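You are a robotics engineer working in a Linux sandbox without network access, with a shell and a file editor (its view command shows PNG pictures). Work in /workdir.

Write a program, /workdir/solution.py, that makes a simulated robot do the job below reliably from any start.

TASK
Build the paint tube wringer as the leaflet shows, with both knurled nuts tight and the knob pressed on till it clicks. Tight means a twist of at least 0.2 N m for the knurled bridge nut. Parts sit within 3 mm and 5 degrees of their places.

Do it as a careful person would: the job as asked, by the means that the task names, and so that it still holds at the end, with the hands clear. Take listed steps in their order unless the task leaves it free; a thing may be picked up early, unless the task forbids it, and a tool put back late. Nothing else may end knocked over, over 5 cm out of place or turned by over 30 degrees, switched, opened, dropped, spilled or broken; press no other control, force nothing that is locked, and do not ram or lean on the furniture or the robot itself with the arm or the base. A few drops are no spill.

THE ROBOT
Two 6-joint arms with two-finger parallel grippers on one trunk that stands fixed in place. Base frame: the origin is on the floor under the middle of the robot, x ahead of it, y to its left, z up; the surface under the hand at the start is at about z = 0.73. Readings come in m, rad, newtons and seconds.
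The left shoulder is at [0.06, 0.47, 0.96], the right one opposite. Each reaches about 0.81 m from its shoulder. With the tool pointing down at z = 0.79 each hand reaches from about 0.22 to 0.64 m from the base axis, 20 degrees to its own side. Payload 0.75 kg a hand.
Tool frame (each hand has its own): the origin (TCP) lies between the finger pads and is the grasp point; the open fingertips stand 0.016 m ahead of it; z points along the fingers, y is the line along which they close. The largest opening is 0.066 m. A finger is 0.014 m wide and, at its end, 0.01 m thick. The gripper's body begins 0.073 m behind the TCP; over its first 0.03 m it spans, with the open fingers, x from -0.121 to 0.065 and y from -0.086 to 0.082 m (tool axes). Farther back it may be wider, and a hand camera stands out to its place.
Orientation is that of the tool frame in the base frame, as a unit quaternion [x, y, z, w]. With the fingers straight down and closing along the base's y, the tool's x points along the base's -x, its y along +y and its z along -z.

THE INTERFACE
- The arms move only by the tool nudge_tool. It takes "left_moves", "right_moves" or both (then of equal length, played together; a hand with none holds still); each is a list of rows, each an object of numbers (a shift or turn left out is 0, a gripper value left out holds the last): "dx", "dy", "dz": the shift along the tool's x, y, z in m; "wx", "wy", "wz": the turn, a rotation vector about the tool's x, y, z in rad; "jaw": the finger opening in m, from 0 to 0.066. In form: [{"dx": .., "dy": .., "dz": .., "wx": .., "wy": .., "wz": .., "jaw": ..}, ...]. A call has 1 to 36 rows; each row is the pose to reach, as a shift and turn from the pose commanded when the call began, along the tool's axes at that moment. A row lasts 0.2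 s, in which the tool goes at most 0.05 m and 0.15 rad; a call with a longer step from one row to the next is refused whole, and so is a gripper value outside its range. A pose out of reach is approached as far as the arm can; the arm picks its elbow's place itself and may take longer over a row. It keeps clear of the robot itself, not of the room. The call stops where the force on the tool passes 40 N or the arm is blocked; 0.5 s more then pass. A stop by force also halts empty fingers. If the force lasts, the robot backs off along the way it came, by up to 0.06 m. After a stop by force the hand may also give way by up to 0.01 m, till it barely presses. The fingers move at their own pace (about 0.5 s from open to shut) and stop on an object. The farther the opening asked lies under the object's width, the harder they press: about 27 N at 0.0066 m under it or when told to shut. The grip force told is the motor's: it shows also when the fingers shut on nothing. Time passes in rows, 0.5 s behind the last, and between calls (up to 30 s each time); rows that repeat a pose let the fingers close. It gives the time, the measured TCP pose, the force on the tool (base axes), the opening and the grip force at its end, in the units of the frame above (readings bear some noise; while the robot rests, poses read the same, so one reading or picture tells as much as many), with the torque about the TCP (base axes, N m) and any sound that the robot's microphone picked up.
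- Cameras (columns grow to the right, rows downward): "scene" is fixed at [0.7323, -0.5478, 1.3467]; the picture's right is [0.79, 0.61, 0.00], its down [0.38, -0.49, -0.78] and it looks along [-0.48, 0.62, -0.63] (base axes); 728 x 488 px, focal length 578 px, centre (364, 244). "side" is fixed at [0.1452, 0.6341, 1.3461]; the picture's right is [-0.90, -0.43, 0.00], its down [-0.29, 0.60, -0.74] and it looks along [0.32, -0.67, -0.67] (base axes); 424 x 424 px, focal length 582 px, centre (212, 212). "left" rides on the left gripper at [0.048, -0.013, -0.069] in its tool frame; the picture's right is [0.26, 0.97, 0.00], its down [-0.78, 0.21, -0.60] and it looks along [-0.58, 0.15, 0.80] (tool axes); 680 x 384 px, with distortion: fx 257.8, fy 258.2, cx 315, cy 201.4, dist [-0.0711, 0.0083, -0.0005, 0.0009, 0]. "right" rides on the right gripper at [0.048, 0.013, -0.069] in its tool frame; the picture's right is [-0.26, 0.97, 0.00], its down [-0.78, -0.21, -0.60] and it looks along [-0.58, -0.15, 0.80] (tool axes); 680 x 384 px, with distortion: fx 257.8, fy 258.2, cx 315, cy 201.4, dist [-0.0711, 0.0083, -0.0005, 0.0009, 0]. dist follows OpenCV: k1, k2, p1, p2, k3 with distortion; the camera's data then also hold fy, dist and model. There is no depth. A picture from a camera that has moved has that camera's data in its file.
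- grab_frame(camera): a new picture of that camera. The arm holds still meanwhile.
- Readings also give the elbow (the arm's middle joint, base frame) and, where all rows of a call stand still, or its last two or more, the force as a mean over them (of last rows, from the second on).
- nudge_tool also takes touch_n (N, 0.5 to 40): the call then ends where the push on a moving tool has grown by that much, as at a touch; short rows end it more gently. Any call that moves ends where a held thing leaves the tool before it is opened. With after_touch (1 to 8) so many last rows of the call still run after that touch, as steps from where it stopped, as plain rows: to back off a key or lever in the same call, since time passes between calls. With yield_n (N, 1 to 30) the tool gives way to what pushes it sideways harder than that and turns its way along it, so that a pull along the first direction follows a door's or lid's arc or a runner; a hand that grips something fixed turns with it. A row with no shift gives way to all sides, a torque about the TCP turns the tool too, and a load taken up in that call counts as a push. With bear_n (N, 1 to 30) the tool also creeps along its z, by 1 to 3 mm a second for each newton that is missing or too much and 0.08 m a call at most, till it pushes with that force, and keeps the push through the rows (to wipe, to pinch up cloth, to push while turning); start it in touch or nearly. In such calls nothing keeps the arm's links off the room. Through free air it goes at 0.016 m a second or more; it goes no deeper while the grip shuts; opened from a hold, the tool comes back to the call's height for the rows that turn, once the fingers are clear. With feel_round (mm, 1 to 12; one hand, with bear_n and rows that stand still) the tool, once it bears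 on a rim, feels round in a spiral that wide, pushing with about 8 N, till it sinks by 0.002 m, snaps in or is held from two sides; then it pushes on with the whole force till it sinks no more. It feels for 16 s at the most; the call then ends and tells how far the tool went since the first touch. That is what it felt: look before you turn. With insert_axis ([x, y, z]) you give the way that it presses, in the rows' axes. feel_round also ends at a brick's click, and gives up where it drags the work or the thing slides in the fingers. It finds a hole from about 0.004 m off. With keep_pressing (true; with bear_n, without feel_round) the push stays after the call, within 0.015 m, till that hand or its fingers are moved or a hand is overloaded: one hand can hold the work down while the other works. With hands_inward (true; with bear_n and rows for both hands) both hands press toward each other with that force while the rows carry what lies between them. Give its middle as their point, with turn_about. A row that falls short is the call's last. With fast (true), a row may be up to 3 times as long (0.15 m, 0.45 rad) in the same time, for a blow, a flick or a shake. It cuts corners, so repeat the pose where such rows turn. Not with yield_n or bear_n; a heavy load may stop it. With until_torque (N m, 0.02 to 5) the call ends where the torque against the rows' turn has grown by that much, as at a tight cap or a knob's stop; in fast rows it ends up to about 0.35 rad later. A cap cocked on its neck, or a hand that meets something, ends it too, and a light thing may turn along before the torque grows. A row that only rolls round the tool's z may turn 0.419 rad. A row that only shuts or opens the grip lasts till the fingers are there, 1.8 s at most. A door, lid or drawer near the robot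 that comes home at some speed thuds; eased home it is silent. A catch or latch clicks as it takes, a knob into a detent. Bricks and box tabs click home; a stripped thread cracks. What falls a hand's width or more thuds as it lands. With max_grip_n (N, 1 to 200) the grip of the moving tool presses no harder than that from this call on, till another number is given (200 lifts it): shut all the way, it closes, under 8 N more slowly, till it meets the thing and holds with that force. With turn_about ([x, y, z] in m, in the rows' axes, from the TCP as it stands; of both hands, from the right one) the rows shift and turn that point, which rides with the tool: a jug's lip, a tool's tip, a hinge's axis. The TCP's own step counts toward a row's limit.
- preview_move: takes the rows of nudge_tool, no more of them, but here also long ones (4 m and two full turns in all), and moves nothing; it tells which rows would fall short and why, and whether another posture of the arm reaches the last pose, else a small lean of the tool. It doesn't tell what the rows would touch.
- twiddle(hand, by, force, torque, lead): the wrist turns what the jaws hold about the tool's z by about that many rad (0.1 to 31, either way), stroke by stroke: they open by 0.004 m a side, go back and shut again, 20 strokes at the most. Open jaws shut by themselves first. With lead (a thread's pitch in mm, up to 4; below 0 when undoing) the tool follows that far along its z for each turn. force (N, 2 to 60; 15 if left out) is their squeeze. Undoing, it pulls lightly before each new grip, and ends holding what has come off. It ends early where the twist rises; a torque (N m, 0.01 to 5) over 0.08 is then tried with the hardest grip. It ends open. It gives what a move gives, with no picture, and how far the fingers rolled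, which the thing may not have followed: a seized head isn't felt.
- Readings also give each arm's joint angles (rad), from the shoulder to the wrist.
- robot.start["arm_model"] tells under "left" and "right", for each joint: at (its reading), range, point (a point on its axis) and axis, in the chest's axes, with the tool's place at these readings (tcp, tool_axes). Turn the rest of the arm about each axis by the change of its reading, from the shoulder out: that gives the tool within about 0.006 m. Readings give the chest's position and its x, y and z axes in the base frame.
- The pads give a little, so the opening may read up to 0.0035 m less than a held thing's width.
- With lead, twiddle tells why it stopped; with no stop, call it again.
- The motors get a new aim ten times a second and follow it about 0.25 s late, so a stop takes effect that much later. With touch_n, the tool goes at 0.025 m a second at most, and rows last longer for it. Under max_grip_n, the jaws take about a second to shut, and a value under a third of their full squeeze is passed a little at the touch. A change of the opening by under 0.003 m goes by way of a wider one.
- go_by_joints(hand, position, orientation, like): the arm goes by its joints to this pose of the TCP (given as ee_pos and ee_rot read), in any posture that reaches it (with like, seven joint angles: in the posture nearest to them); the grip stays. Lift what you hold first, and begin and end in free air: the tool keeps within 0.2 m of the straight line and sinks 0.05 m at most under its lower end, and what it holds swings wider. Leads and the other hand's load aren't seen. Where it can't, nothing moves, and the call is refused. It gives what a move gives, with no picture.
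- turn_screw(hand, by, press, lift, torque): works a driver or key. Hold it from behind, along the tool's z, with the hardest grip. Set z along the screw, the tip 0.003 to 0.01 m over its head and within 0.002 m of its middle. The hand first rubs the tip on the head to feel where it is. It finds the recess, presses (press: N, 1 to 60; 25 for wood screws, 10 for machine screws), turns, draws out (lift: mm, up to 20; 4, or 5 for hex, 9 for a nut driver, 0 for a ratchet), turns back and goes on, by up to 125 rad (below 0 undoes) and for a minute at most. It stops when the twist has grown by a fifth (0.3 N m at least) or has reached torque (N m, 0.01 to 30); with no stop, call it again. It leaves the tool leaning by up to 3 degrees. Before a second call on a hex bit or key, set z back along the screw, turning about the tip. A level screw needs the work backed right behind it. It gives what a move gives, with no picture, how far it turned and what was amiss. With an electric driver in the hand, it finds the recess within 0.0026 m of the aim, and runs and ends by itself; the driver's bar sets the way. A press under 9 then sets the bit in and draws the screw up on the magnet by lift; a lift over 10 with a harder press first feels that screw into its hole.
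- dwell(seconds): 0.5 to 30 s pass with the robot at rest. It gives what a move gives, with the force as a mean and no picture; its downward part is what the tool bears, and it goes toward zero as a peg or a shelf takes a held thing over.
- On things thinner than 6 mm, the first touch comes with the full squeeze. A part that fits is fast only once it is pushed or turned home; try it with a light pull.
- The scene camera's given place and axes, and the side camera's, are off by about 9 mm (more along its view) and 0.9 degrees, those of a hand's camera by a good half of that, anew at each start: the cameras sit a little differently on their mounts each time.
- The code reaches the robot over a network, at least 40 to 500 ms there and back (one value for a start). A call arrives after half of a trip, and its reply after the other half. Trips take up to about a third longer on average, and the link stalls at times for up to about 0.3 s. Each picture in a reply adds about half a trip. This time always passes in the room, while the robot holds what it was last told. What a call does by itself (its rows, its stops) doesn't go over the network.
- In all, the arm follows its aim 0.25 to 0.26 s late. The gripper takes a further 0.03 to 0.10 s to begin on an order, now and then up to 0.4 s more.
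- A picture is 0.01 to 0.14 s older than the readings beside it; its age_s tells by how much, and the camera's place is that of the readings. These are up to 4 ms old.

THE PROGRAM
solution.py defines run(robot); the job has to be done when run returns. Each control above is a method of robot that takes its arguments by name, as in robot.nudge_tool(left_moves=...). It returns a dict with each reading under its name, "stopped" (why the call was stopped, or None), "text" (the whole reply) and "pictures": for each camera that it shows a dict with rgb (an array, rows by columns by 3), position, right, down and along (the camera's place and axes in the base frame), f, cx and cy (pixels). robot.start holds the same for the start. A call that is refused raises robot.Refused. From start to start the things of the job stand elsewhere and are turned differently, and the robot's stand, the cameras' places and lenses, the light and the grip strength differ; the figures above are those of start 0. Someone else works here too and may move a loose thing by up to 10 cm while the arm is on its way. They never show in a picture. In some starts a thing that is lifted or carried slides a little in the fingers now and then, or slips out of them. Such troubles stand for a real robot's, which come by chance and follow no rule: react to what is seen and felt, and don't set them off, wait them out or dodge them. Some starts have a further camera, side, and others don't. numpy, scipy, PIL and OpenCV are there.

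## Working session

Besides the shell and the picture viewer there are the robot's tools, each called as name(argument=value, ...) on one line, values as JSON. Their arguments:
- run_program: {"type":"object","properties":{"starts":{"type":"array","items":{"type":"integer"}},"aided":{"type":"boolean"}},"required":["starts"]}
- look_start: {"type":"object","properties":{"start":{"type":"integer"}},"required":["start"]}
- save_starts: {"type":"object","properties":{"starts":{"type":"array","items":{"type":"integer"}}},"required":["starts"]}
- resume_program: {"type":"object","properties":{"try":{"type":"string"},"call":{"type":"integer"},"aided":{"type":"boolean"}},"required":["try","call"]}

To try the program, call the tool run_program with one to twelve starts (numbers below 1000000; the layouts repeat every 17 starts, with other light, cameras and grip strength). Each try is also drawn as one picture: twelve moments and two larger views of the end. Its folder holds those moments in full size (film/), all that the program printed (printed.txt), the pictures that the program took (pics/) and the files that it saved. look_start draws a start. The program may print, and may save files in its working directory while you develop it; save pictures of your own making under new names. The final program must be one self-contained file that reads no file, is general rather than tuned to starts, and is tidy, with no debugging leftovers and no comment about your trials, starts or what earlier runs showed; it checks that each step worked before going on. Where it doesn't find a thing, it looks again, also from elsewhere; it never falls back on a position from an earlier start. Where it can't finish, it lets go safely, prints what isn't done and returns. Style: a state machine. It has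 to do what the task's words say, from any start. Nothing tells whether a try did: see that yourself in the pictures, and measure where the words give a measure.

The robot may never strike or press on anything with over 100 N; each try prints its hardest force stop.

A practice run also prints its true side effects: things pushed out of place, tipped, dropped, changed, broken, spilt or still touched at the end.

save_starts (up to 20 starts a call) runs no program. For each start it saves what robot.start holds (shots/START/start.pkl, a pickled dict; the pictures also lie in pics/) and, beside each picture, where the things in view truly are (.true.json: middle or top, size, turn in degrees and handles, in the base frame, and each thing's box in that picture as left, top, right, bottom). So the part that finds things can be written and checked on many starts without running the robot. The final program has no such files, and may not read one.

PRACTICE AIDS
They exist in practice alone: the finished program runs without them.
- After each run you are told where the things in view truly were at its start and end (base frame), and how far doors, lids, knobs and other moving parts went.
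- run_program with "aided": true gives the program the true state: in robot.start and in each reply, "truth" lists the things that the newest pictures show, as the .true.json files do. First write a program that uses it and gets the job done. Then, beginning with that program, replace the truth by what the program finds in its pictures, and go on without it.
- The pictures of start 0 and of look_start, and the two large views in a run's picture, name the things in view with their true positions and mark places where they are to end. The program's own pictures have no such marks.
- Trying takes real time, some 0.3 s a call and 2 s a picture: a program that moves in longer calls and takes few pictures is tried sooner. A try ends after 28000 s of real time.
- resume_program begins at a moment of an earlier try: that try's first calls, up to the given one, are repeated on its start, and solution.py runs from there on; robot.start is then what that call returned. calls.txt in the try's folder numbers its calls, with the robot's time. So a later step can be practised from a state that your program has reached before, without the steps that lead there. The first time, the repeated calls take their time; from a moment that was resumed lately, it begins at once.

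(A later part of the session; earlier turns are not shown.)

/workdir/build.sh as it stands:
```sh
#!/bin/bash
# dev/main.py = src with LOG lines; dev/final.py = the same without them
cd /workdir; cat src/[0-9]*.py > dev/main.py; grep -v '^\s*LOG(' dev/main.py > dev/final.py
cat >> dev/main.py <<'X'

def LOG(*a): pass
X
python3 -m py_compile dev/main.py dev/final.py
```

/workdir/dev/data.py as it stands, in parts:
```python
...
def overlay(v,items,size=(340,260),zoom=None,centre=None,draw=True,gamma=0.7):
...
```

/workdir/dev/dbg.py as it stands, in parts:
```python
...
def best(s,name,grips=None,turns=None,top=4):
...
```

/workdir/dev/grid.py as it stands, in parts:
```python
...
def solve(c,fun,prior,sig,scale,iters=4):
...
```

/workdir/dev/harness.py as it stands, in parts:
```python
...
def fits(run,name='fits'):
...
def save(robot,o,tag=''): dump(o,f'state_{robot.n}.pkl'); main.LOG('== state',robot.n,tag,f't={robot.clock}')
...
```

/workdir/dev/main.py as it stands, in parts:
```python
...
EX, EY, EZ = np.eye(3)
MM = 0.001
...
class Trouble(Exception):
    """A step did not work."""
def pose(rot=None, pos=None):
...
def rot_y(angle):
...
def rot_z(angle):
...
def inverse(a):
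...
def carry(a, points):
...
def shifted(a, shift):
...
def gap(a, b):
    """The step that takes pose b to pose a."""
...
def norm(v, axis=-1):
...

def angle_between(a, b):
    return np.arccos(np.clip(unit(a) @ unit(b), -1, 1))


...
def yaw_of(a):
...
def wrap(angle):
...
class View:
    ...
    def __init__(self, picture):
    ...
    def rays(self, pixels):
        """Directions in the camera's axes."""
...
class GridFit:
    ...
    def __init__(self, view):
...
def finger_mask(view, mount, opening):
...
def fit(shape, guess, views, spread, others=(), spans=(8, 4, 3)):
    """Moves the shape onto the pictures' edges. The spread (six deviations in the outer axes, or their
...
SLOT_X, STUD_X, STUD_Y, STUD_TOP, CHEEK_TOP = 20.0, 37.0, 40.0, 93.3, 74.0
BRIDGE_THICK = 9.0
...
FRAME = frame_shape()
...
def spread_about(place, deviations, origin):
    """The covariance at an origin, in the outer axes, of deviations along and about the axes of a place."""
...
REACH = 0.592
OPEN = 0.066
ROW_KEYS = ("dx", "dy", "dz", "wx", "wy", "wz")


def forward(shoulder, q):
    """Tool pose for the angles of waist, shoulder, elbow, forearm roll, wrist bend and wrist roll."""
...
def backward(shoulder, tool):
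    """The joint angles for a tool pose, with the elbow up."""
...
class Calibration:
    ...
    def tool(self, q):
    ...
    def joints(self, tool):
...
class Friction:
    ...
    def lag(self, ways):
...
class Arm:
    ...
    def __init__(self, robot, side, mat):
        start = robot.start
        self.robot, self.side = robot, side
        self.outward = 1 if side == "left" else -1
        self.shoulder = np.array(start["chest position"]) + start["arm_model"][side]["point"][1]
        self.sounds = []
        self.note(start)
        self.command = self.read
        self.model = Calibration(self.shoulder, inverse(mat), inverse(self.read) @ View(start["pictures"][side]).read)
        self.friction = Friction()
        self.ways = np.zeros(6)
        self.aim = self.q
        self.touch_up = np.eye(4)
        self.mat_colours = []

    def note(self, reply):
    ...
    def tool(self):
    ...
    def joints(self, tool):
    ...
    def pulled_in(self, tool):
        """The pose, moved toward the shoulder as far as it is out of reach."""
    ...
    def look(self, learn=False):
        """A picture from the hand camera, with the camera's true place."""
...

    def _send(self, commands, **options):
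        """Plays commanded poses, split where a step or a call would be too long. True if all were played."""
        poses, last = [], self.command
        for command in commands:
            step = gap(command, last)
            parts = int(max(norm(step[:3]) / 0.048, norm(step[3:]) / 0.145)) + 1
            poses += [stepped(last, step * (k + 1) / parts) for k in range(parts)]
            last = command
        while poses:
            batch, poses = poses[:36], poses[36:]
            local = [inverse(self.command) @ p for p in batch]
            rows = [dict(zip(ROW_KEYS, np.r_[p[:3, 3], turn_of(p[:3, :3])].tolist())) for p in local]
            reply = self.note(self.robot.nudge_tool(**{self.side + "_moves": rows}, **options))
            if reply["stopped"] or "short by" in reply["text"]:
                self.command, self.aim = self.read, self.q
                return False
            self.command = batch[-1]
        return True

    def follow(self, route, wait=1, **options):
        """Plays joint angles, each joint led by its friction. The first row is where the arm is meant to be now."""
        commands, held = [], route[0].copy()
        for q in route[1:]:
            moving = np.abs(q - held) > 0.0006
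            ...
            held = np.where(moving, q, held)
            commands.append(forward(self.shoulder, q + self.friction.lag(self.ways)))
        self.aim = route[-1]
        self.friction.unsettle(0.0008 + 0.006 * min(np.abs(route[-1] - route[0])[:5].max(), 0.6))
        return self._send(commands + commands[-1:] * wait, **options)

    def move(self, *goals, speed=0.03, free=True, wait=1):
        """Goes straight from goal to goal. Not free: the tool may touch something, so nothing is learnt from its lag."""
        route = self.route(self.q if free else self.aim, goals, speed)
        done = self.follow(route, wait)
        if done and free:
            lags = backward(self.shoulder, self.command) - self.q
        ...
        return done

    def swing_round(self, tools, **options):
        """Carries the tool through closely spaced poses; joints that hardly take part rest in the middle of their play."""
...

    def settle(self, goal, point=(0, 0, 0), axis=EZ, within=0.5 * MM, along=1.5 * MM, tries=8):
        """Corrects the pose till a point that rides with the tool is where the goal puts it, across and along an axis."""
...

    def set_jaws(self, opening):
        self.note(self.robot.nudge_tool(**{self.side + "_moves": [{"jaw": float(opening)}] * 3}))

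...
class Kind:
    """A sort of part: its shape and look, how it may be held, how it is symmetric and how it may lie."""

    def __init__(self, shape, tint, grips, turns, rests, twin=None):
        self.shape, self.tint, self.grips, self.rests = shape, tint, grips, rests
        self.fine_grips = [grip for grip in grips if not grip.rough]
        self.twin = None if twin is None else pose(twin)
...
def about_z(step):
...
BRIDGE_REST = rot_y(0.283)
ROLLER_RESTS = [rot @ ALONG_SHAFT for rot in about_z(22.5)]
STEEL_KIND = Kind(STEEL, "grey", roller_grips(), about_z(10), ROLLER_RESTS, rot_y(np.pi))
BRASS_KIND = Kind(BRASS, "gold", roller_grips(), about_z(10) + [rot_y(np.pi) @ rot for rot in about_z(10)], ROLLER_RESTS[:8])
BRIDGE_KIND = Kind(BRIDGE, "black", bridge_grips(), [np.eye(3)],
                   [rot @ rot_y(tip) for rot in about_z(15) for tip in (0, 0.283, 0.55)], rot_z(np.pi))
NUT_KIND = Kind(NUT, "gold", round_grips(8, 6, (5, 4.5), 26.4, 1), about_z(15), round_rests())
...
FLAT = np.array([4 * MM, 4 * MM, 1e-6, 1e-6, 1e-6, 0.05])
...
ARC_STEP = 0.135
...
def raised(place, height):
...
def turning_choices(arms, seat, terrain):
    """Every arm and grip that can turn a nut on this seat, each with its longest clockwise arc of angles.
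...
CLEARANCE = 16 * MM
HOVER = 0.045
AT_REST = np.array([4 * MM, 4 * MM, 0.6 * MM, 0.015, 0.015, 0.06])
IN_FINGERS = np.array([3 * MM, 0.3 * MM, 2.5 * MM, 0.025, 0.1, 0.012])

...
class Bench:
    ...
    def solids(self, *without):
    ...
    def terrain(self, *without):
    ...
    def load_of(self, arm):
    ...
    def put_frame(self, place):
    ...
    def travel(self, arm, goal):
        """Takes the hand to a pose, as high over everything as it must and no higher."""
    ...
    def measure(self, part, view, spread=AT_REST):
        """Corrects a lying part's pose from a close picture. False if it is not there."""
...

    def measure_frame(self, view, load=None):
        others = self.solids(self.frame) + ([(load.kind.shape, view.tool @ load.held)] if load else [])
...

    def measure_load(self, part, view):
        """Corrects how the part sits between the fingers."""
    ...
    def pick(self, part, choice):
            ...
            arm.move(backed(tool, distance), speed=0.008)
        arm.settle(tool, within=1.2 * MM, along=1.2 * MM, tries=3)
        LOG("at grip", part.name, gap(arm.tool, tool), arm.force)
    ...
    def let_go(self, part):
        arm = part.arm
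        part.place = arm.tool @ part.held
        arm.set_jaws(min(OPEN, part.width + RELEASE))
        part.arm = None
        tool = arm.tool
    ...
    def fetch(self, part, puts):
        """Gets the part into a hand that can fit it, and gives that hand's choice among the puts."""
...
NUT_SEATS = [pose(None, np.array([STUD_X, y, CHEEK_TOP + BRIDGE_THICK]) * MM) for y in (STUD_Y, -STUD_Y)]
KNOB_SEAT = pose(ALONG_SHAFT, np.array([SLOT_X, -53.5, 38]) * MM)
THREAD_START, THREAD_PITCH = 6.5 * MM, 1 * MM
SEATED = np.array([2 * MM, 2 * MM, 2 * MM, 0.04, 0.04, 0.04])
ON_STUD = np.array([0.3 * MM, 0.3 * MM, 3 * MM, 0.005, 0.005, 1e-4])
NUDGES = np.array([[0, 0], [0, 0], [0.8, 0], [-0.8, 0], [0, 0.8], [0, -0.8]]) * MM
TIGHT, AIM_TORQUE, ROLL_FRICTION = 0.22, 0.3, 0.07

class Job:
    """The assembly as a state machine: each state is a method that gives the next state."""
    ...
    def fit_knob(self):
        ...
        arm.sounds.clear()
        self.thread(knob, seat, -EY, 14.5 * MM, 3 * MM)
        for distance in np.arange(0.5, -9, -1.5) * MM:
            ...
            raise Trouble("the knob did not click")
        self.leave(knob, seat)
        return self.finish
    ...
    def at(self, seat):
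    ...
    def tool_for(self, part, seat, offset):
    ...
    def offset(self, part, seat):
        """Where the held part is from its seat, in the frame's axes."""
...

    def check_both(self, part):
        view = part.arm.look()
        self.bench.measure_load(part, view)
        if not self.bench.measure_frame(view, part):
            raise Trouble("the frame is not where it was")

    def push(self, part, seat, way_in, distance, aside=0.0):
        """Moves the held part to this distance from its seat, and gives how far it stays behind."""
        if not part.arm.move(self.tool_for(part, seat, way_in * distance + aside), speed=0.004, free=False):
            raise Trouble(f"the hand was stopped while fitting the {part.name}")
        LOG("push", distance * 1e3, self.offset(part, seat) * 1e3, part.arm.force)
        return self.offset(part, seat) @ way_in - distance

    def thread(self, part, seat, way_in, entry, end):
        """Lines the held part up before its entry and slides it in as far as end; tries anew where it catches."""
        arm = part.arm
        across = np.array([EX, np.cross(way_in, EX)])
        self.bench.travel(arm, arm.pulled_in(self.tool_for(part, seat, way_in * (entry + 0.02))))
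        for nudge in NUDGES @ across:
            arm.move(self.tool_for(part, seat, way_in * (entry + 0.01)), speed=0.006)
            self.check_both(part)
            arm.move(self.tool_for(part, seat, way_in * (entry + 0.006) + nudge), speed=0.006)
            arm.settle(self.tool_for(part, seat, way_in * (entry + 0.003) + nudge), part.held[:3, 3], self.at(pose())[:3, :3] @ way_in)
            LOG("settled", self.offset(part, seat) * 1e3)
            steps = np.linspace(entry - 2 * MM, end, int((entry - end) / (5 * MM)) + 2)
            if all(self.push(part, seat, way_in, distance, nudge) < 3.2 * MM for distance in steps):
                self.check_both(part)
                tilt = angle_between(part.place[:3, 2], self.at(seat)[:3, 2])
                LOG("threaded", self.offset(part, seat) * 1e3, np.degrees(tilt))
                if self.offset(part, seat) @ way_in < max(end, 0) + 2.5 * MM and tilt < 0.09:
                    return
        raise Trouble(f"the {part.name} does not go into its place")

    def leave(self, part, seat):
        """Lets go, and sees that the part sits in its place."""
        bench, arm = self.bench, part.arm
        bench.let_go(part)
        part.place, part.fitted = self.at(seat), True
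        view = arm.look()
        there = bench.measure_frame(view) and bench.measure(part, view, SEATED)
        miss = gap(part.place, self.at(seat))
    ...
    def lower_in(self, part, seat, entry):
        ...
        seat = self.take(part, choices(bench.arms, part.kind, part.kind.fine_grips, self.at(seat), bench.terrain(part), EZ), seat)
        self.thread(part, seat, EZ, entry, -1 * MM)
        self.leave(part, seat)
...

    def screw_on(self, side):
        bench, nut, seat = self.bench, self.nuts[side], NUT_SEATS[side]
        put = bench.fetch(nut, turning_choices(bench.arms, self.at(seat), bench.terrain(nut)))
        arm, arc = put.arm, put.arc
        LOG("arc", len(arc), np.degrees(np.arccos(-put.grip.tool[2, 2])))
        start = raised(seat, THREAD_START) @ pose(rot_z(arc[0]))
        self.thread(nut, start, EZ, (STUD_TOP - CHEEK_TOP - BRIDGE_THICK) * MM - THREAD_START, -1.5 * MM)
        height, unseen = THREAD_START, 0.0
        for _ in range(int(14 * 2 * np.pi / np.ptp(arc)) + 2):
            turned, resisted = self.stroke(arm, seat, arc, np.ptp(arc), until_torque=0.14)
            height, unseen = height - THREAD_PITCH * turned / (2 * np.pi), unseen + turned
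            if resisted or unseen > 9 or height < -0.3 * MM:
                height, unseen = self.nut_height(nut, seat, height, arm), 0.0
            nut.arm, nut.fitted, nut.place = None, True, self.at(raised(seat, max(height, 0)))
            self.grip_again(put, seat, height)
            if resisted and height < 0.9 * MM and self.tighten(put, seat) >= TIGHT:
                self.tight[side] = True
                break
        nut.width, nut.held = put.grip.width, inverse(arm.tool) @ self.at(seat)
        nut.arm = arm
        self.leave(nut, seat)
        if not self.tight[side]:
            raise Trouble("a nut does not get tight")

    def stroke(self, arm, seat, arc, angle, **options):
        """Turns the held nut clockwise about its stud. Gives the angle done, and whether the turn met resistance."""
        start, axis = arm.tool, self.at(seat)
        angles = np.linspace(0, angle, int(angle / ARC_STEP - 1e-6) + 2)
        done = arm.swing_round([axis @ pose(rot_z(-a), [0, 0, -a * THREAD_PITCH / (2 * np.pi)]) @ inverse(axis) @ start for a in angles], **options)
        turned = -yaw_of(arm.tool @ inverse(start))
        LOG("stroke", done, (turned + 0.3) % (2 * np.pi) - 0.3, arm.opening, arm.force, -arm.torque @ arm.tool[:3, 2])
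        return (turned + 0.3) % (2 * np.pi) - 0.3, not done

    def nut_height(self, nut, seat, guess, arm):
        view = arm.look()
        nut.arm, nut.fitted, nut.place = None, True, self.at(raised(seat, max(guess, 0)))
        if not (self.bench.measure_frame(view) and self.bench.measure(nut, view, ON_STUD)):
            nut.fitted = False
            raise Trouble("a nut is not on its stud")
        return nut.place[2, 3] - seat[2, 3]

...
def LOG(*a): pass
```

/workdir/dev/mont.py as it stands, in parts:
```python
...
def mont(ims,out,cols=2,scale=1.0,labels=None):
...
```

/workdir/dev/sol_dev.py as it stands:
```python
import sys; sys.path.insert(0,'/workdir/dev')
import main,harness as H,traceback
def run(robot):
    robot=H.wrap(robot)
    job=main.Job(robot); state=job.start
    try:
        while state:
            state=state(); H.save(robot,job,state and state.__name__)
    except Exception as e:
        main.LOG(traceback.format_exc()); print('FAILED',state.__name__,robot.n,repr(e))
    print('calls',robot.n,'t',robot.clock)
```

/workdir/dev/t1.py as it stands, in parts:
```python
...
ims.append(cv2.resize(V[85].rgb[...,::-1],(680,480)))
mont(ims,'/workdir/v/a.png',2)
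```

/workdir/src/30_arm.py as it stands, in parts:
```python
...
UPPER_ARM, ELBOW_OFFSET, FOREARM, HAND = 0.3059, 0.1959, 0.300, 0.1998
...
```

```bash
cd /workdir
python3 - <<'E'
p='src/30_arm.py'; s=open(p).read()
s=s.replace("""        self.ways = np.zeros(6)
        self.aim = self.q
""","""        self.ways, self.trim = np.zeros((2, 6))
        self.aim = self.q
""")
s=s.replace("commands.append(forward(self.shoulder, q + self.friction.lag(self.ways)))","commands.append(forward(self.shoulder, q + self.trim + self.friction.lag(self.ways)))")
s=s.replace("""        route = self.route(self.q if free else self.aim, goals, speed)
""","""        route = self.route(self.q if free else self.aim, goals, speed)
        self.trim = self.trim * (not free)
""")
a=s.index("    def settle("); b=s.index("    def set_jaws")
s=s[:a]+'''    def bend(self, points, misses, axis):
        """Shifts points that ride with the tool across an axis by the wrist alone, whose joints stick least."""
        now = carry(self.model.tool(self.q), points)
        slopes = np.array([(carry(self.model.tool(self.q + 1e-4 * e), points) - now) / 1e-4 for e in np.eye(6)[3:]])
        slopes = across(slopes, axis).reshape(3, -1)
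        step = np.r_[0, 0, 0, np.linalg.solve(slopes @ slopes.T + 1e-4 * np.eye(3), slopes @ misses.ravel())]
        trim = np.clip(self.trim + step, -MOST_TRIM, MOST_TRIM)
        command = forward(self.shoulder, backward(self.shoulder, self.command) + trim - self.trim)
        self.trim = trim
        return self._send([command] * 2)

    def settle(self, goal, points, axis, within, along=np.inf, tries=6):
        """Corrects the pose till points that ride with the tool are where the goal puts them, across and along an axis."""
        for left in range(tries, -1, -1):
            misses = carry(goal, points) - carry(self.tool, points)
            level, aside = abs(misses.mean(0) @ axis) < along, norm(across(misses, axis)).max()
            LOG("  settle", misses.mean(0) * 1e3, aside * 1e3)
            if level and aside < within:
                return True
            if left and level and (aside < 3 * MM or along == np.inf):
                self.bend(points, across(misses, axis), axis)
            elif left:
                self.move(goal, speed=0.008)
        return False

    def relax(self):
        """Takes away what push the arm has on the thing that it holds or touches."""
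        self.ways, self.trim = np.zeros((2, 6))
        self.follow([self.q] * 2)

'''+s[b:]
s=s.replace("""        self.ways = np.zeros(6)
        self.note(self.robot.go_by""","""        self.ways, self.trim = np.zeros((2, 6))
        self.note(self.robot.go_by""")
s=s.replace("OPEN = 0.066\n","OPEN = 0.066\nMOST_TRIM = np.array([0, 0, 0, 0.04, 0.025, 0.05])\n")
open(p,'w').write(s)

p='src/10_geometry.py'; s=open(p).read()
s=s.replace("def angle_between(","""def across(vectors, axis):
    return vectors - (vectors @ axis)[..., None] * axis


def angle_between(""")
open(p,'w').write(s)
import re
for p in ('src/20_camera.py','src/25_shapes.py'):
    s=open(p).read()
    s=re.sub(r'(?<![a-z] )\bacross\b(?! its)','normal_',s) if 0 else s
    open(p,'w').write(s)

p='src/10_geometry.py'; s=open(p).read(); s=s.replace("def across(","def sideways(") ; open(p,'w').write(s)
p='src/30_arm.py'; s=open(p).read(); s=re.sub(r'\bacross\((?=[a-z])','sideways(',s); open(p,'w').write(s)

p='src/35_kinds.py'; s=open(p).read()
s=s.replace("def __init__(self, shape, tint, grips, turns, rests, twin=None):","def __init__(self, shape, tint, grips, turns, rests, guides=((0, 0, 0),), twin=None):")
s=s.replace("        self.fine_grips =","        self.guides = np.array(guides) * MM\n        self.fine_grips =")
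s=s.replace("about_z(10), ROLLER_RESTS, rot_y(np.pi))","about_z(10), ROLLER_RESTS, JOURNALS, rot_y(np.pi))").replace("ROLLER_RESTS[:8])","ROLLER_RESTS[:8], JOURNALS)")
s=s.replace("(0, 0.283, 0.55)], rot_z(np.pi))","(0, 0.283, 0.55)], BRIDGE_HOLES, rot_z(np.pi))")
s=s.replace("ROLLER_RESTS = ","JOURNALS, BRIDGE_HOLES = ((0, 0, -40), (0, 0, 40)), ((10, -STUD_Y, 0), (10, STUD_Y, 0))\nROLLER_RESTS = ")
s=s.replace('"""A sort of part: its shape and look, how it may be held, how it is symmetric and how it may lie."""','"""A sort of part: its shape and look, how it may be held, how it is symmetric, how it may lie, and the points that guide it in."""')
open(p,'w').write(s)

p='src/60_bench.py'; s=open(p).read()
s=s.replace("arm.settle(tool, within=1.2 * MM, along=1.2 * MM, tries=3)","arm.settle(tool, FINGERTIPS, EZ, 1.0 * MM, 1.3 * MM)")
s=s.replace("HOVER = 0.045\n","HOVER = 0.045\nFINGERTIPS = np.array([[0, -0.02, 0.01], [0, 0.02, 0.01]])\n")
a=s.index("    def measure_frame("); b=s.index("    def measure_load(")
s=s[:a]+'''    def measure_frame(self, view, arm):
        """Corrects where the frame stands; where no grid was seen, also the height and lean of the camera."""
        frame, load = self.frame.place, self.load_of(arm)
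        others = self.solids(self.frame) + ([(load.kind.shape, view.tool @ load.held)] if load else [])
        spread = np.diag(FLAT ** 2) + spread_about(view.place, CAMERA_DOUBT / (6 if view.located else 1), frame[:3, 3])
        place, score = max((fit(FRAME, frame, [view], spread, others, spans) for spans in ((5, 3), (14, 9, 5, 3))), key=lambda found: found[1])
        LOG("frame", gap(place, frame), score)
        if score > FRAME_SEEN:
            self.put_frame(pose(rot_z(yaw_of(place)), carry(place, FRAME_TOP) * [1, 1, 0]))
            fix = self.frame.place @ inverse(place)
            arm.touch_up, view.place, view.tool = fix @ arm.touch_up, fix @ view.place, fix @ view.tool
        return score > FRAME_SEEN

'''+s[b:]
s=s.replace("IN_FINGERS =","CAMERA_DOUBT = np.array([1 * MM, 1 * MM, 1 * MM, 0.008, 0.008, 0.008])\nFRAME_TOP, FRAME_SEEN = EZ * CHEEK_TOP * MM, 0.4\nIN_FINGERS =")
s=s.replace("""        part.place = arm.tool @ part.held
        arm.set_jaws(min""","""        part.place = arm.tool @ part.held
        arm.relax()
        arm.set_jaws(min""")
open(p,'w').write(s)

p='src/70_job.py'; s=open(p).read()
a=s.index("    def check_both("); b=s.index("    def leave(")
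s=s[:a]+'''    def check_both(self, part):
        view = part.arm.look()
        self.bench.measure_load(part, view)
        if not self.bench.measure_frame(view, part.arm):
            raise Trouble("the frame is not where it was")

    def push(self, part, seat, offset):
        if not part.arm.move(self.tool_for(part, seat, offset), speed=0.004, free=False):
            raise Trouble(f"the hand was stopped while fitting the {part.name}")

    def slide(self, part, seat, way_in, entry, nudge):
        """Feeds the part toward its seat in steps, keeping it lined up, till it is there or stays behind. Gives the aim reached."""
        arm, axis = part.arm, self.at(pose())[:3, :3] @ way_in
        guides = carry(part.held, part.kind.guides)
        aim, slack = entry + APPROACH, 0.0
        while True:
            distance = self.offset(part, seat) @ way_in
            LOG("slide", aim * 1e3, self.offset(part, seat) * 1e3, arm.force)
            if distance > entry + MM:
                slack = min(distance - aim, 3.5 * MM)
            if distance < 0.3 * MM or distance - aim > slack + (CAUGHT if distance > 1.5 * MM else CAUGHT / 2):
                return aim
            close = -MM < distance - entry < 4.5 * MM
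            arm.settle(self.tool_for(part, seat, way_in * distance + nudge), guides, axis, (0.45 if close else 1.1) * MM, tries=4 if close else 1)
            aim -= 2 * MM if abs(distance - entry) < 6 * MM else 3.5 * MM
            self.push(part, seat, way_in * aim + nudge)

    def thread(self, part, seat, way_in, entry):
        """Lines the held part up before its entry and slides it in; tries anew where it catches. Gives the aim reached."""
        arm = part.arm
        self.bench.travel(arm, arm.pulled_in(self.tool_for(part, seat, way_in * (entry + 0.024))))
        for nudge in NUDGES @ np.array([EX, np.cross(way_in, EX)]):
            arm.move(self.tool_for(part, seat, way_in * (entry + APPROACH + 0.005)), speed=0.006)
            self.check_both(part)
            arm.move(self.tool_for(part, seat, way_in * (entry + APPROACH) + nudge), speed=0.004)
            aim = self.slide(part, seat, way_in, entry, nudge)
            self.check_both(part)
            tilt = angle_between(part.place[:3, 2], self.at(seat)[:3, 2])
            LOG("threaded", self.offset(part, seat) * 1e3, np.degrees(tilt))
            if self.offset(part, seat) @ way_in < min(2.5 * MM, entry / 2) and tilt < 0.09:
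                return aim
        raise Trouble(f"the {part.name} does not go into its place")

'''+s[b:]
s=s.replace("bench.measure_frame(view) and","bench.measure_frame(view, arm) and")
s=s.replace("self.thread(part, seat, EZ, entry, -1 * MM)","self.thread(part, seat, EZ, entry)")
a=s.index("        self.thread(knob, seat, -EY"); b=s.index("        self.leave(knob, seat)")
s=s[:a]+'''        aim = self.thread(knob, shifted(seat, -EY * SNAP_TRAVEL), -EY, 14.5 * MM - SNAP_TRAVEL) + SNAP_TRAVEL
        while not any("snap" in sound or "click" in sound for sound in arm.sounds):
            aim -= 1.5 * MM
            if aim < -16 * MM:
                raise Trouble("the knob did not click")
            self.push(knob, seat, -EY * aim)
            LOG("press", aim * 1e3, self.offset(knob, seat) * 1e3, arm.force)
'''+s[b:]
a=s.index("    def screw_on("); b=s.index("def run(")
s=s[:a]+'''    def screw_on(self, side):
        bench, nut, seat = self.bench, self.nuts[side], NUT_SEATS[side]
        put = bench.fetch(nut, turning_choices(bench.arms, self.at(seat), bench.terrain(nut)))
        arm, arc = put.arm, put.arc
        LOG("arc", len(arc), np.degrees(np.arccos(-put.grip.tool[2, 2])))
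        self.thread(nut, raised(seat, THREAD_START) @ pose(rot_z(arc[0])), EZ, (STUD_TOP - CHEEK_TOP - BRIDGE_THICK) * MM - THREAD_START)
        arm.relax()
        nut.arm, nut.fitted = None, True
        height, unseen, twists = THREAD_START, 0.0, []
        for _ in range(int(14 * 2 * np.pi / np.ptp(arc)) + 2):
            turned = self.stroke(put, seat, height, twists)
            height, unseen = max(0.0, height - LEAD * turned), unseen + turned
            if unseen > 9 or height < FEEL_HEIGHT:
                height, unseen = self.nut_height(nut, seat, height, arm), 0.0
            if is_tight(twists) and height < FEEL_HEIGHT:
                self.tight[side] = True
                break
            self.grip_again(put, seat, height)
        nut.width, nut.held = put.grip.width, inverse(arm.tool) @ self.at(seat)
        nut.arm = arm
        self.leave(nut, seat)
        if not self.tight[side]:
            raise Trouble("a nut does not get tight")

    def stroke(self, put, seat, height, twists):
        """Turns the held nut clockwise about its stud, near its seat in short steps that add to the twists felt. Gives the angle done."""
        arm, axis = put.arm, self.at(seat)
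        start = inverse(axis) @ arm.tool
        angles = put.arc[0] - put.arc
        tools = [axis @ pose(rot_z(-angle), -EZ * min(LEAD * angle, max(height, 0))) @ start for angle in angles]
        done = 0
        while done < len(angles) - 1 and not is_tight(twists) and abs(arm.opening - put.grip.width) < 3 * MM:
            goal = min(max(done + 2, int((height - FEEL_HEIGHT) / LEAD / ARC_STEP)), len(angles) - 1)
            if not arm.swing_round(tools, done, goal, wait=2):
                raise Trouble("the hand was stopped while turning a nut")
            done = goal
            if height - LEAD * angles[done] < FEEL_HEIGHT:
                twists.append(-arm.torque @ arm.tool[:3, 2] / -arm.tool[2, 2] - ROLL_FRICTION)
            LOG("stroke", angles[done], (height - LEAD * angles[done]) * 1e3, gap(arm.tool, tools[done]), arm.opening, arm.force, -arm.torque @ arm.tool[:3, 2], arm.torque[2])
        return angles[done]

    def nut_height(self, nut, seat, guess, arm):
        view = arm.look()
        nut.place = self.at(raised(seat, guess))
        if not (self.bench.measure_frame(view, arm) and self.bench.measure(nut, view, ON_STUD)):
            nut.fitted = False
            raise Trouble("a nut is not on its stud")
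        return nut.place[2, 3] - seat[2, 3]

    def grip_again(self, put, seat, height):
        """Opens, swings back to the start of the arc and takes hold of the nut anew."""
        arm, arc = put.arm, put.arc
        arm.relax()
        arm.set_jaws(put.grip.opening)
        level = raised(self.at(seat), max(1.5 * MM, height - MM))
        here = arc[0] - (arc[0] + 0.3 - yaw_of(inverse(level) @ arm.tool @ inverse(put.grip.tool))) % (2 * np.pi) + 0.3
        tools = [level @ pose(rot_z(a)) @ put.grip.tool for a in np.linspace(here, arc[0], int(abs(arc[0] - here) / ARC_STEP) + 2)]
        arm.swing_round(tools, 0, len(tools) - 1)
        middle = carry(inverse(put.grip.tool), [NUT_KIND.centre])
        if not arm.settle(tools[-1], middle, EZ, 0.9 * MM, 1.8 * MM) and norm(gap(arm.tool, tools[-1])[:3]) > 3.5 * MM:
            raise Trouble("the hand cannot get round the nut")
        arm.set_jaws(0)
        if abs(arm.opening - put.grip.width) > 3 * MM:
            raise Trouble("a nut is not on its stud")
        arm.relax()


def is_tight(twists):
    """Whether the twist has been high twice running, or fairly high for so long that the fingers must have slipped."""
    return any(len(twists) >= count and np.median(twists[-count:]) > level for count, level in ((2, TIGHT + 0.1), (4, TIGHT + 0.05), (7, TIGHT)))


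'''+s[b:]
s=s.replace("THREAD_START, THREAD_PITCH = 6.5 * MM, 1 * MM","THREAD_START, LEAD, FEEL_HEIGHT = 6.3 * MM, 1 * MM / (2 * np.pi), 0.9 * MM\nAPPROACH, CAUGHT, SNAP_TRAVEL = 8 * MM, 6 * MM, 2.5 * MM")
s=s.replace("TIGHT, AIM_TORQUE, ROLL_FRICTION = 0.22, 0.3, 0.07","TIGHT, ROLL_FRICTION = 0.2, 0.05")
open(p,'w').write(s)

p='src/30_arm.py'; s=open(p).read()
a=s.index("    def swing_round("); b=s.index("    def bend(")
s=s[:a]+'''    def swing_round(self, tools, first, last, wait=1):
        """Carries the tool through some of these closely spaced poses; joints that hardly take part rest in the middle of their play."""
        route = np.array([self.joints(tool) for tool in tools])
        still = np.ptp(route, axis=0) < 0.005
        route[:, still], self.ways[still] = route[:, still].mean(0), 0
        return self.follow(route[first:last + 1], wait)

'''+s[b:]
s=s.replace("def follow(self, route, wait=1, **options):","def follow(self, route, wait=1):").replace("commands[-1:] * wait, **options)","commands[-1:] * wait)").replace("def _send(self, commands, **options):","def _send(self, commands):").replace("rows}, **options))","rows}))")
open(p,'w').write(s)
E
./build.sh; grep -n "sideways" dev/main.py
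cat > dev/go.py <<'E'
import sys; sys.path.insert(0,'/workdir/dev')
import main,harness as H,traceback,numpy as np
def drive(robot,job,state,until=None):
    try:
        while state and state.__name__!=until:
            state=state(); H.save(robot,job,state and state.__name__)
    except Exception as e:
        main.LOG(traceback.format_exc()); print('FAILED',state.__name__,robot.n,repr(e))
    print('calls',robot.n,'t',robot.clock)
def resume(robot,run,n,name,until=None):
    robot,job=H.resume(robot,run,n)
    for a in job.bench.arms: a.__dict__.setdefault('trim',np.zeros(6))
    drive(robot,job,getattr(job,name),until)
def whole(robot):
    robot=H.wrap(robot); job=main.Job(robot); drive(robot,job,job.start)
E
cat > dev/rs.sh <<'E'
#!/bin/bash
# rs.sh RUN N STATE [UNTIL] -> solution.py resumes there;  no args -> whole run
if [ $# = 0 ]; then c="go.whole(robot)"; else c="go.resume(robot,'$1',$2,'$3','$4')"; fi
printf "import sys; sys.path.insert(0,'/workdir/dev')\nimport go\ndef run(robot):\n    $c\n" > /workdir/solution.py
E
chmod +x dev/rs.sh; dev/rs.sh 027_start11 70 fit_steel; rm dev/sol_dev.py
```

```text
84:def sideways(vectors, axis):
823:        slopes = sideways(slopes, axis).reshape(3, -1)
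834:            level, aside = abs(misses.mean(0) @ axis) < along, norm(sideways(misses, axis)).max()
839:                self.bend(points, sideways(misses, axis), axis)
```

resume_program(try="runs/027_start11", call=70)

```text
start 11: the program ran to its end; ended at 346 s after 167 calls; force stops 0; side effects: wr drive is still touched; wr drive does not stay where it was left; picture: runs/029_start11/film.png
truly, at the start (base frame, m): steel drive roller middle [0.43, 0.143, 0.753], turned 0.0 degrees; brass roller middle [0.53, 0.155, 0.753], turned 0.0 degrees; black bridge middle [0.509, -0.171, 0.746], turned 122.0 degrees; knurled bridge nut middle [0.599, -0.097, 0.745], turned 52.0 degrees; knurled bridge nut middle [0.347, -0.053, 0.745], turned 133.0 degrees; cream knob middle [0.597, -0.182, 0.749], turned -157.0 degrees; wringer frame middle [0.493, -0.02, 0.784], turned -90.0 degrees; wringer work mat middle [0.49, -0.02, 0.743], turned -90.0 degrees
truly, at the end (base frame, m): steel drive roller middle [0.51, -0.033, 0.816], turned -8.0 degrees; brass roller middle [0.529, 0.155, 0.753], turned 0.0 degrees; black bridge middle [0.509, -0.172, 0.746], turned 121.0 degrees; knurled bridge nut middle [0.599, -0.097, 0.745], turned 52.0 degrees; knurled bridge nut middle [0.347, -0.053, 0.745], turned 133.0 degrees; cream knob middle [0.597, -0.182, 0.749], turned -157.0 degrees; wringer frame middle [0.493, -0.02, 0.784], turned -90.0 degrees; wringer work mat middle [0.49, -0.02, 0.743], turned -90.0 degrees; wringer leaflet middle [0.799, -0.039, 0.863], turned -85.0 degrees
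FAILED fit_steel 237 Trouble('the steel roller does not go into its place')
calls 237 t 346.1
```

```bash
cd /workdir; head -100 runs/029_start11/log.txt | cut -c1-110 | sed 's/ steel roller//'
cat > dev/ov.py <<'E'
from data import *
import main
run=sys.argv[1]; calls=eval(sys.argv[2]); zoom=float(sys.argv[3]) if len(sys.argv)>3 else 1; F=H.fits(run); ims=[]
for c in calls:
    v=H.load(f'/workdir/runs/{run}/views/{c:04d}.pkl'); v.fingers=finger_mask(v,v.mount,v.opening); best={}
    for n,name,g,p,s,place in F:
        if n==c and (name not in best or s>best[name][1]): best[name]=(v.place@inverse(place)@p,s)
    items=[(getattr(main,k),p) for k,(p,s) in best.items()]; items.sort(key=lambda i:i[0] is FRAME)
    if not items: ims.append(np.ascontiguousarray(v.rgb[...,::-1])); continue
    cen=None if zoom>1 else v.place[:3,3]+v.place[:3,:3]@v.rays(np.array([340.,192]))*.1
    im=overlay(v,items,(680,384),zoom=zoom,centre=cen); cv2.putText(im,f'{c} '+' '.join(f'{k[:3]} {s:.2f}' for k,(p,s) in best.items()),(4,14),0,.5,(0,255,255)); ims.append(im)
mont(ims,'/workdir/v/a.png',2)
E
```

```text
70 plan 3.14 left <-60.2,173.2,25.8 y90 t10> <14.4,-1.3,47.5 y85 t31>
73 measure [0.3 0.3 -0.9|-0.8 -0.0 -0.3] 0.675
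76   settle [0.0882 0.202 1.47] 0.257
77   settle [0.0853 0.494 1.08] 0.596
77 at grip [-0.1 -0.5 -1.1|-0.0 0.2 0.3] [2.5 -0.9 -1.7]
80 load [0.2 1.3 0.2|-2.7 -0.7 1.0] 0.599 0.0209
83 (unlocated)
83 load [0.0 -0.1 0.1|0.2 -0.0 0.2] 0.499 0.0209
83 frame [-0.1 -0.7 0.5|-0.2 -0.2 0.2] 0.583
84 slide 55 [-0.673 1.77 49.1] [4.1 -6.5 -1.2]
84   settle [0.679 -1.76 6.94e-15] 1.94
85   settle [-0.439 -0.614 -0.38] 0.763
86   settle [-0.0148 -0.399 -0.37] 0.401
87 slide 53 [-1.2 0.147 46.7] [0.4 -0.2 0]
87   settle [1.2 -0.143 -6.94e-15] 1.35
88   settle [-0.00696 -0.686 -1.01] 0.687
89   settle [0.251 -0.499 0.0868] 0.587
90   settle [-0.513 -0.0853 -2.2] 0.681
91   settle [-0.966 1.47 -2.47] 1.82
92 slide 51 [1.2 -1.79 49.1] [0.8 -0.7 -0.5]
92   settle [-1.2 1.78 -6.94e-15] 2.18
93   settle [0.226 -0.412 2.95] 0.541
94   settle [0.487 -1.24 3.44] 1.41
95   settle [0.951 0.354 2.67] 1.09
96   settle [0.276 0.336 2.45] 0.594
97 slide 49 [-0.179 -0.337 46.7] [-2.7 3.2 0.1]
97   settle [0.177 0.337 -6.94e-15] 0.518
98   settle [0.0772 0.336 0.5] 0.445
99 slide 47 [0.133 -0.439 45] [-3.3 4 0.4]
99   settle [-0.134 0.439 0] 0.596
100 slide 45 [0.656 -0.652 43.4] [-3 4.7 0]
100   settle [-0.658 0.65 0] 1.18
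101   settle [-1.41 1.27 -0.272] 2.02
102 slide 43 [1.91 -0.366 41.7] [-0.1 -0.2 -0.1]
102   settle [-1.91 0.36 0] 2.03
103   settle [-0.18 -1.12 1.97] 1.16
104 slide 41 [-0.0335 1.41 38.5] [1.6 -2.2 -0.9]
104   settle [0.038 -1.41 -6.94e-15] 1.42
105   settle [-0.194 -0.0751 0.121] 0.381
106 slide 37.5 [-0.049 -0.0647 37.8] [-2.4 4.1 1.7]
106   settle [0.0488 0.0649 6.94e-15] 0.255
107 slide 34 [1.62 -0.173 36.1] [-0.2 1.5 1.5]
107   settle [-1.62 0.168 0] 1.77
108   settle [-1.62 0.167 0.2] 1.78
109 slide 30.5 [2.39 0.116 33.7] [1.1 -0.3 3.3]
109   settle [-2.39 -0.124 -6.94e-15] 2.48
110   settle [-2.21 -0.466 0.316] 2.36
111 slide 27 [2.26 0.537 33.3] [-1.1 3.6 3.9]
112 (unlocated)
112 load [0.1 -0.1 -0.5|0.2 0.0 0.1] 0.504 0.0209
112 frame [-0.3 0.7 -0.2|0.2 0.2 0.1] 0.603
112 threaded [0.952 0.136 33.3] 0.869
114 (unlocated)
114 load [-0.1 0.0 0.3|-0.1 0.0 0.1] 0.486 0.0209
114 frame [0.6 -1.1 1.1|-0.3 -0.0 -0.2] 0.565
115 slide 55 [-1.39 -0.782 52.4] [4.2 -7.2 -2]
115   settle [1.39 0.784 -2.08e-14] 1.68
116   settle [0.724 -0.906 -0.217] 1.42
117 slide 53 [0.584 2.09 53.1] [-2.1 2.3 0]
117   settle [-0.581 -2.09 6.94e-15] 2.25
118   settle [0.285 -0.993 0.147] 1.07
119 slide 49.5 [-0.0724 0.93 49.7] [-4.4 6.1 -0.4]
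119   settle [0.0737 -0.93 0] 0.966
120   settle [-0.737 -0.509 -0.389] 1.05
121   settle [-0.692 0.72 1.56] 1.14
122   settle [-0.695 0.517 1.76] 1.02
123   settle [-0.235 0.093 2.15] 0.366
124 slide 47.5 [-0.364 0.442 45.1] [1.4 -1.2 0]
124   settle [0.365 -0.442 0] 0.645
125 slide 45.5 [-0.245 0.327 44] [1.8 -2.9 0.4]
125   settle [0.245 -0.327 -2.08e-14] 0.457
126 slide 43.5 [-0.0207 0.0137 43.6] [0.9 -1.7 0.3]
126   settle [0.0207 -0.0137 -1.39e-14] 0.156
127 slide 41.5 [-0.209 0.229 43.1] [-1.1 1.6 0.3]
127   settle [0.209 -0.229 -6.94e-15] 0.368
128 slide 39.5 [0.604 -0.0706 41.4] [-0.8 0.4 0.1]
128   settle [-0.604 0.0698 -1.39e-14] 0.637
129 slide 37.5 [0.46 0.55 39.1] [0.6 -1.1 0.6]
129   settle [-0.459 -0.551 6.94e-15] 0.734
130 slide 34 [0.254 0.859 35.2] [-1.6 2.4 0.2]
130   settle [-0.252 -0.859 -2.08e-14] 0.922
131 slide 30.5 [1.45 0.165 33.4] [1 0.3 0.6]
131   settle [-1.45 -0.167 -6.94e-15] 1.55
132   settle [-1.65 -0.367 0.2] 1.78
133 slide 27 [1.7 0.363 32.2] [1.3 -2.1 4.3]
133   settle [-1.7 -0.366 -6.94e-15] 1.88
134   settle [-1.67 -0.354 0.113] 1.76
135 slide 23.5 [1.75 0.326 32] [1.4 0.4 5.4]
136 (unlocated)
136 load [0.1 0.0 -0.1|0.0 -0.4 0.3] 0.517 0.0209
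136 frame [-0.7 0.7 -1.3|0.3 0.2 0.1] 0.563
136 threaded [1.23 -0.424 32.8] 1.3
138 (unlocated)
138 load [-0.0 0.1 0.3|-0.2 -0.3 0.1] 0.5 0.0209
138 frame [0.5 -0.1 0.6|-0.2 -0.5 0.0] 0.576
139 slide 55 [1.66 0.971 57.2] [-4.8 6.3 0.2]
139   settle [-0.856 -0.974 6.94e-15] 1.32
140   settle [0.0435 0.0176 0.754] 0.074
141 slide 51.5 [1.05 -1.15 53.2] [-0.4 1.1 0.1]
141   settle [-0.257 1.15 -6.94e-15] 1.21
```

```bash
cd /workdir; grep -E "threaded|load|frame" runs/029_start11/log.txt | tail -19 | cut -c1-100 | sed 's/ steel roller//'; cd dev; python3 ov.py 029_start11 "[112,136,138,237]"
```

```text
138 frame [0.5 -0.1 0.6|-0.2 -0.5 0.0] 0.576
162 load [0.1 -0.1 -0.2|0.2 -0.6 0.2] 0.524 0.0207
162 frame [0.2 -0.2 -0.9|0.1 0.2 -0.3] 0.566
162 threaded [1.16 -0.0555 33.3] 1.3
164 load [-0.0 -0.0 0.1|-0.0 -0.3 0.0] 0.481 0.0207
164 frame [-0.3 0.1 1.2|-0.2 -0.1 0.3] 0.584
186 load [0.2 -0.1 -0.4|0.1 0.2 0.1] 0.516 0.0207
186 frame [0.1 0.2 -1.2|0.4 -0.2 0.2] 0.554
186 threaded [0.907 0.598 33.6] 0.0995
188 load [-0.1 0.0 0.3|-0.2 -0.4 -0.1] 0.509 0.0207
188 frame [-0.2 -0.1 1.0|-0.3 0.3 -0.1] 0.58
213 load [0.8 -0.7 -2.3|1.0 1.7 -1.0] 0.603 0.0208
213 frame [-0.5 0.6 -0.2|0.3 0.2 0.1] 0.55
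213 threaded [-0.793 1.87 36.6] 1.44
215 load [0.0 -0.0 0.0|-0.1 0.1 -0.0] 0.541 0.0208
215 frame [0.3 -0.7 0.1|-0.3 -0.1 -0.1] 0.576
237 load [-0.0 -0.1 -0.0|-0.4 -4.3 -0.6] 0.605 0.0208
237 frame [0.6 0.1 -0.6|0.4 -0.1 0.0] 0.569
237 threaded [0.201 0.35 39.5] 5.31
```

View /workdir/v/a.png

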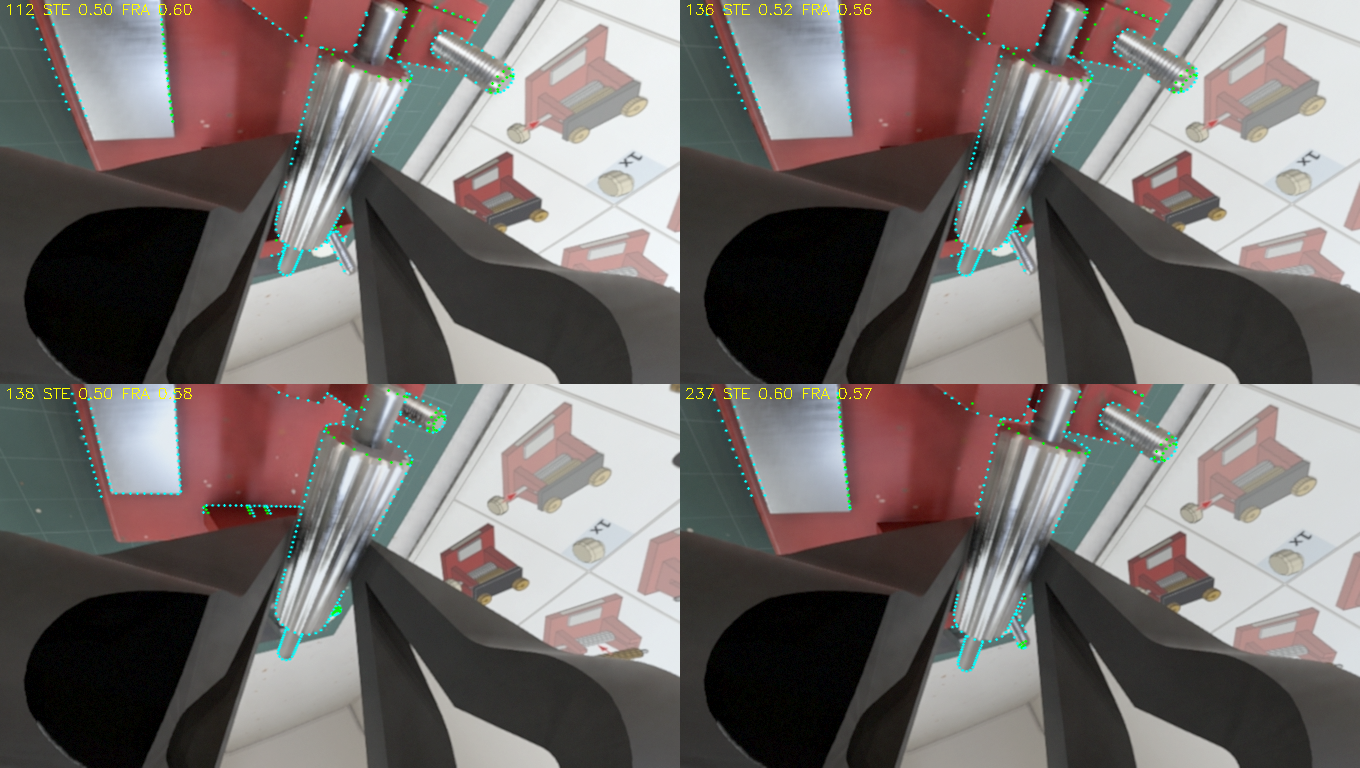

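```bash
cd /workdir; python3 - <<'E'
p='src/30_arm.py'; s=open(p).read()
s=s.replace("    def settle(",'''    def wiggle(self, radius):
        """Circles the fingers twice by the wrist, to free a part that rests on an edge."""
        middle, commands = backward(self.shoulder, self.command), []
        for angle, share in zip(np.arange(20) * np.pi / 4, np.interp(np.arange(20), (-1, 4, 14, 18), (0, 1, 1, 0))):
            roll, bend = share * radius / HAND * np.array([np.sin(angle) / np.sin(self.q[4]), np.cos(angle)])
            commands.append(forward(self.shoulder, middle + [0, 0, 0, roll, bend, -roll * np.cos(self.q[4])]))
        return self._send(commands)

    def settle(''')
open(p,'w').write(s)
p='src/70_job.py'; s=open(p).read()
a=s.index("        aim, slack = entry + APPROACH"); b=s.index("    def thread(")
s=s[:a]+'''        aim, slack, stuck_at, wiggles = entry + APPROACH, 0.0, np.inf, []
        while True:
            distance = self.offset(part, seat) @ way_in
            LOG("slide", aim * 1e3, self.offset(part, seat) * 1e3, arm.force)
            if distance > entry + MM:
                slack = min(distance - aim, 3.5 * MM)
            behind = distance - aim - slack
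            if distance < stuck_at - 1.5 * MM:
                stuck_at, wiggles = distance, list(WIGGLES)
            if distance < 0.3 * MM or behind > CAUGHT and (distance < 1.5 * MM or not wiggles):
                return aim
            if behind > CAUGHT:
                LOG("  wiggle")
                arm.wiggle(wiggles.pop(0))
                aim -= MM
            else:
                close = -MM < distance - entry < 4.5 * MM
                if behind < CAUGHT / 2:
                    arm.settle(self.tool_for(part, seat, way_in * distance + nudge), guides, axis, (0.6 if close else 1.1) * MM, tries=1 + 2 * close)
                aim -= 2 * MM if abs(distance - entry) < 6 * MM or behind > CAUGHT / 2 else 3.5 * MM
            self.push(part, seat, way_in * aim + nudge)

'''+s[b:]
s=s.replace("APPROACH, CAUGHT, SNAP_TRAVEL = 8 * MM, 6 * MM, 2.5 * MM","APPROACH, CAUGHT, SNAP_TRAVEL = 8 * MM, 3.5 * MM, 2.5 * MM\nWIGGLES = np.array([2, 3, 4, 4]) * MM")
open(p,'w').write(s)
E
./build.sh
```

```text
(no output)
```

resume_program(try="runs/027_start11", call=70)

```text
start 11: the program ran to its end; ended at 346 s after 119 calls; force stops 0; side effects: none; picture: runs/030_start11/film.png
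truly, at the start (base frame, m): steel drive roller middle [0.43, 0.143, 0.753], turned 0.0 degrees; brass roller middle [0.53, 0.155, 0.753], turned 0.0 degrees; black bridge middle [0.509, -0.171, 0.746], turned 122.0 degrees; knurled bridge nut middle [0.599, -0.097, 0.745], turned 52.0 degrees; knurled bridge nut middle [0.347, -0.053, 0.745], turned 133.0 degrees; cream knob middle [0.597, -0.182, 0.749], turned -157.0 degrees; wringer frame middle [0.493, -0.02, 0.784], turned -90.0 degrees; wringer work mat middle [0.49, -0.02, 0.743], turned -90.0 degrees
truly, at the end (base frame, m): steel drive roller middle [0.51, -0.031, 0.776], turned 0.0 degrees; brass roller middle [0.51, -0.019, 0.797], turned 0.0 degrees; black bridge middle [0.524, -0.166, 0.748], turned 119.0 degrees; knurled bridge nut middle [0.599, -0.097, 0.745], turned 52.0 degrees; knurled bridge nut middle [0.347, -0.053, 0.745], turned 133.0 degrees; cream knob middle [0.597, -0.182, 0.749], turned -157.0 degrees; wringer frame middle [0.492, -0.02, 0.784], turned -90.0 degrees; wringer work mat middle [0.49, -0.02, 0.743], turned -90.0 degrees; wringer leaflet middle [0.799, -0.039, 0.863], turned -85.0 degrees
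FAILED fit_bridge 189 Trouble('the right arm was stopped on its way')
calls 189 t 345.6
```

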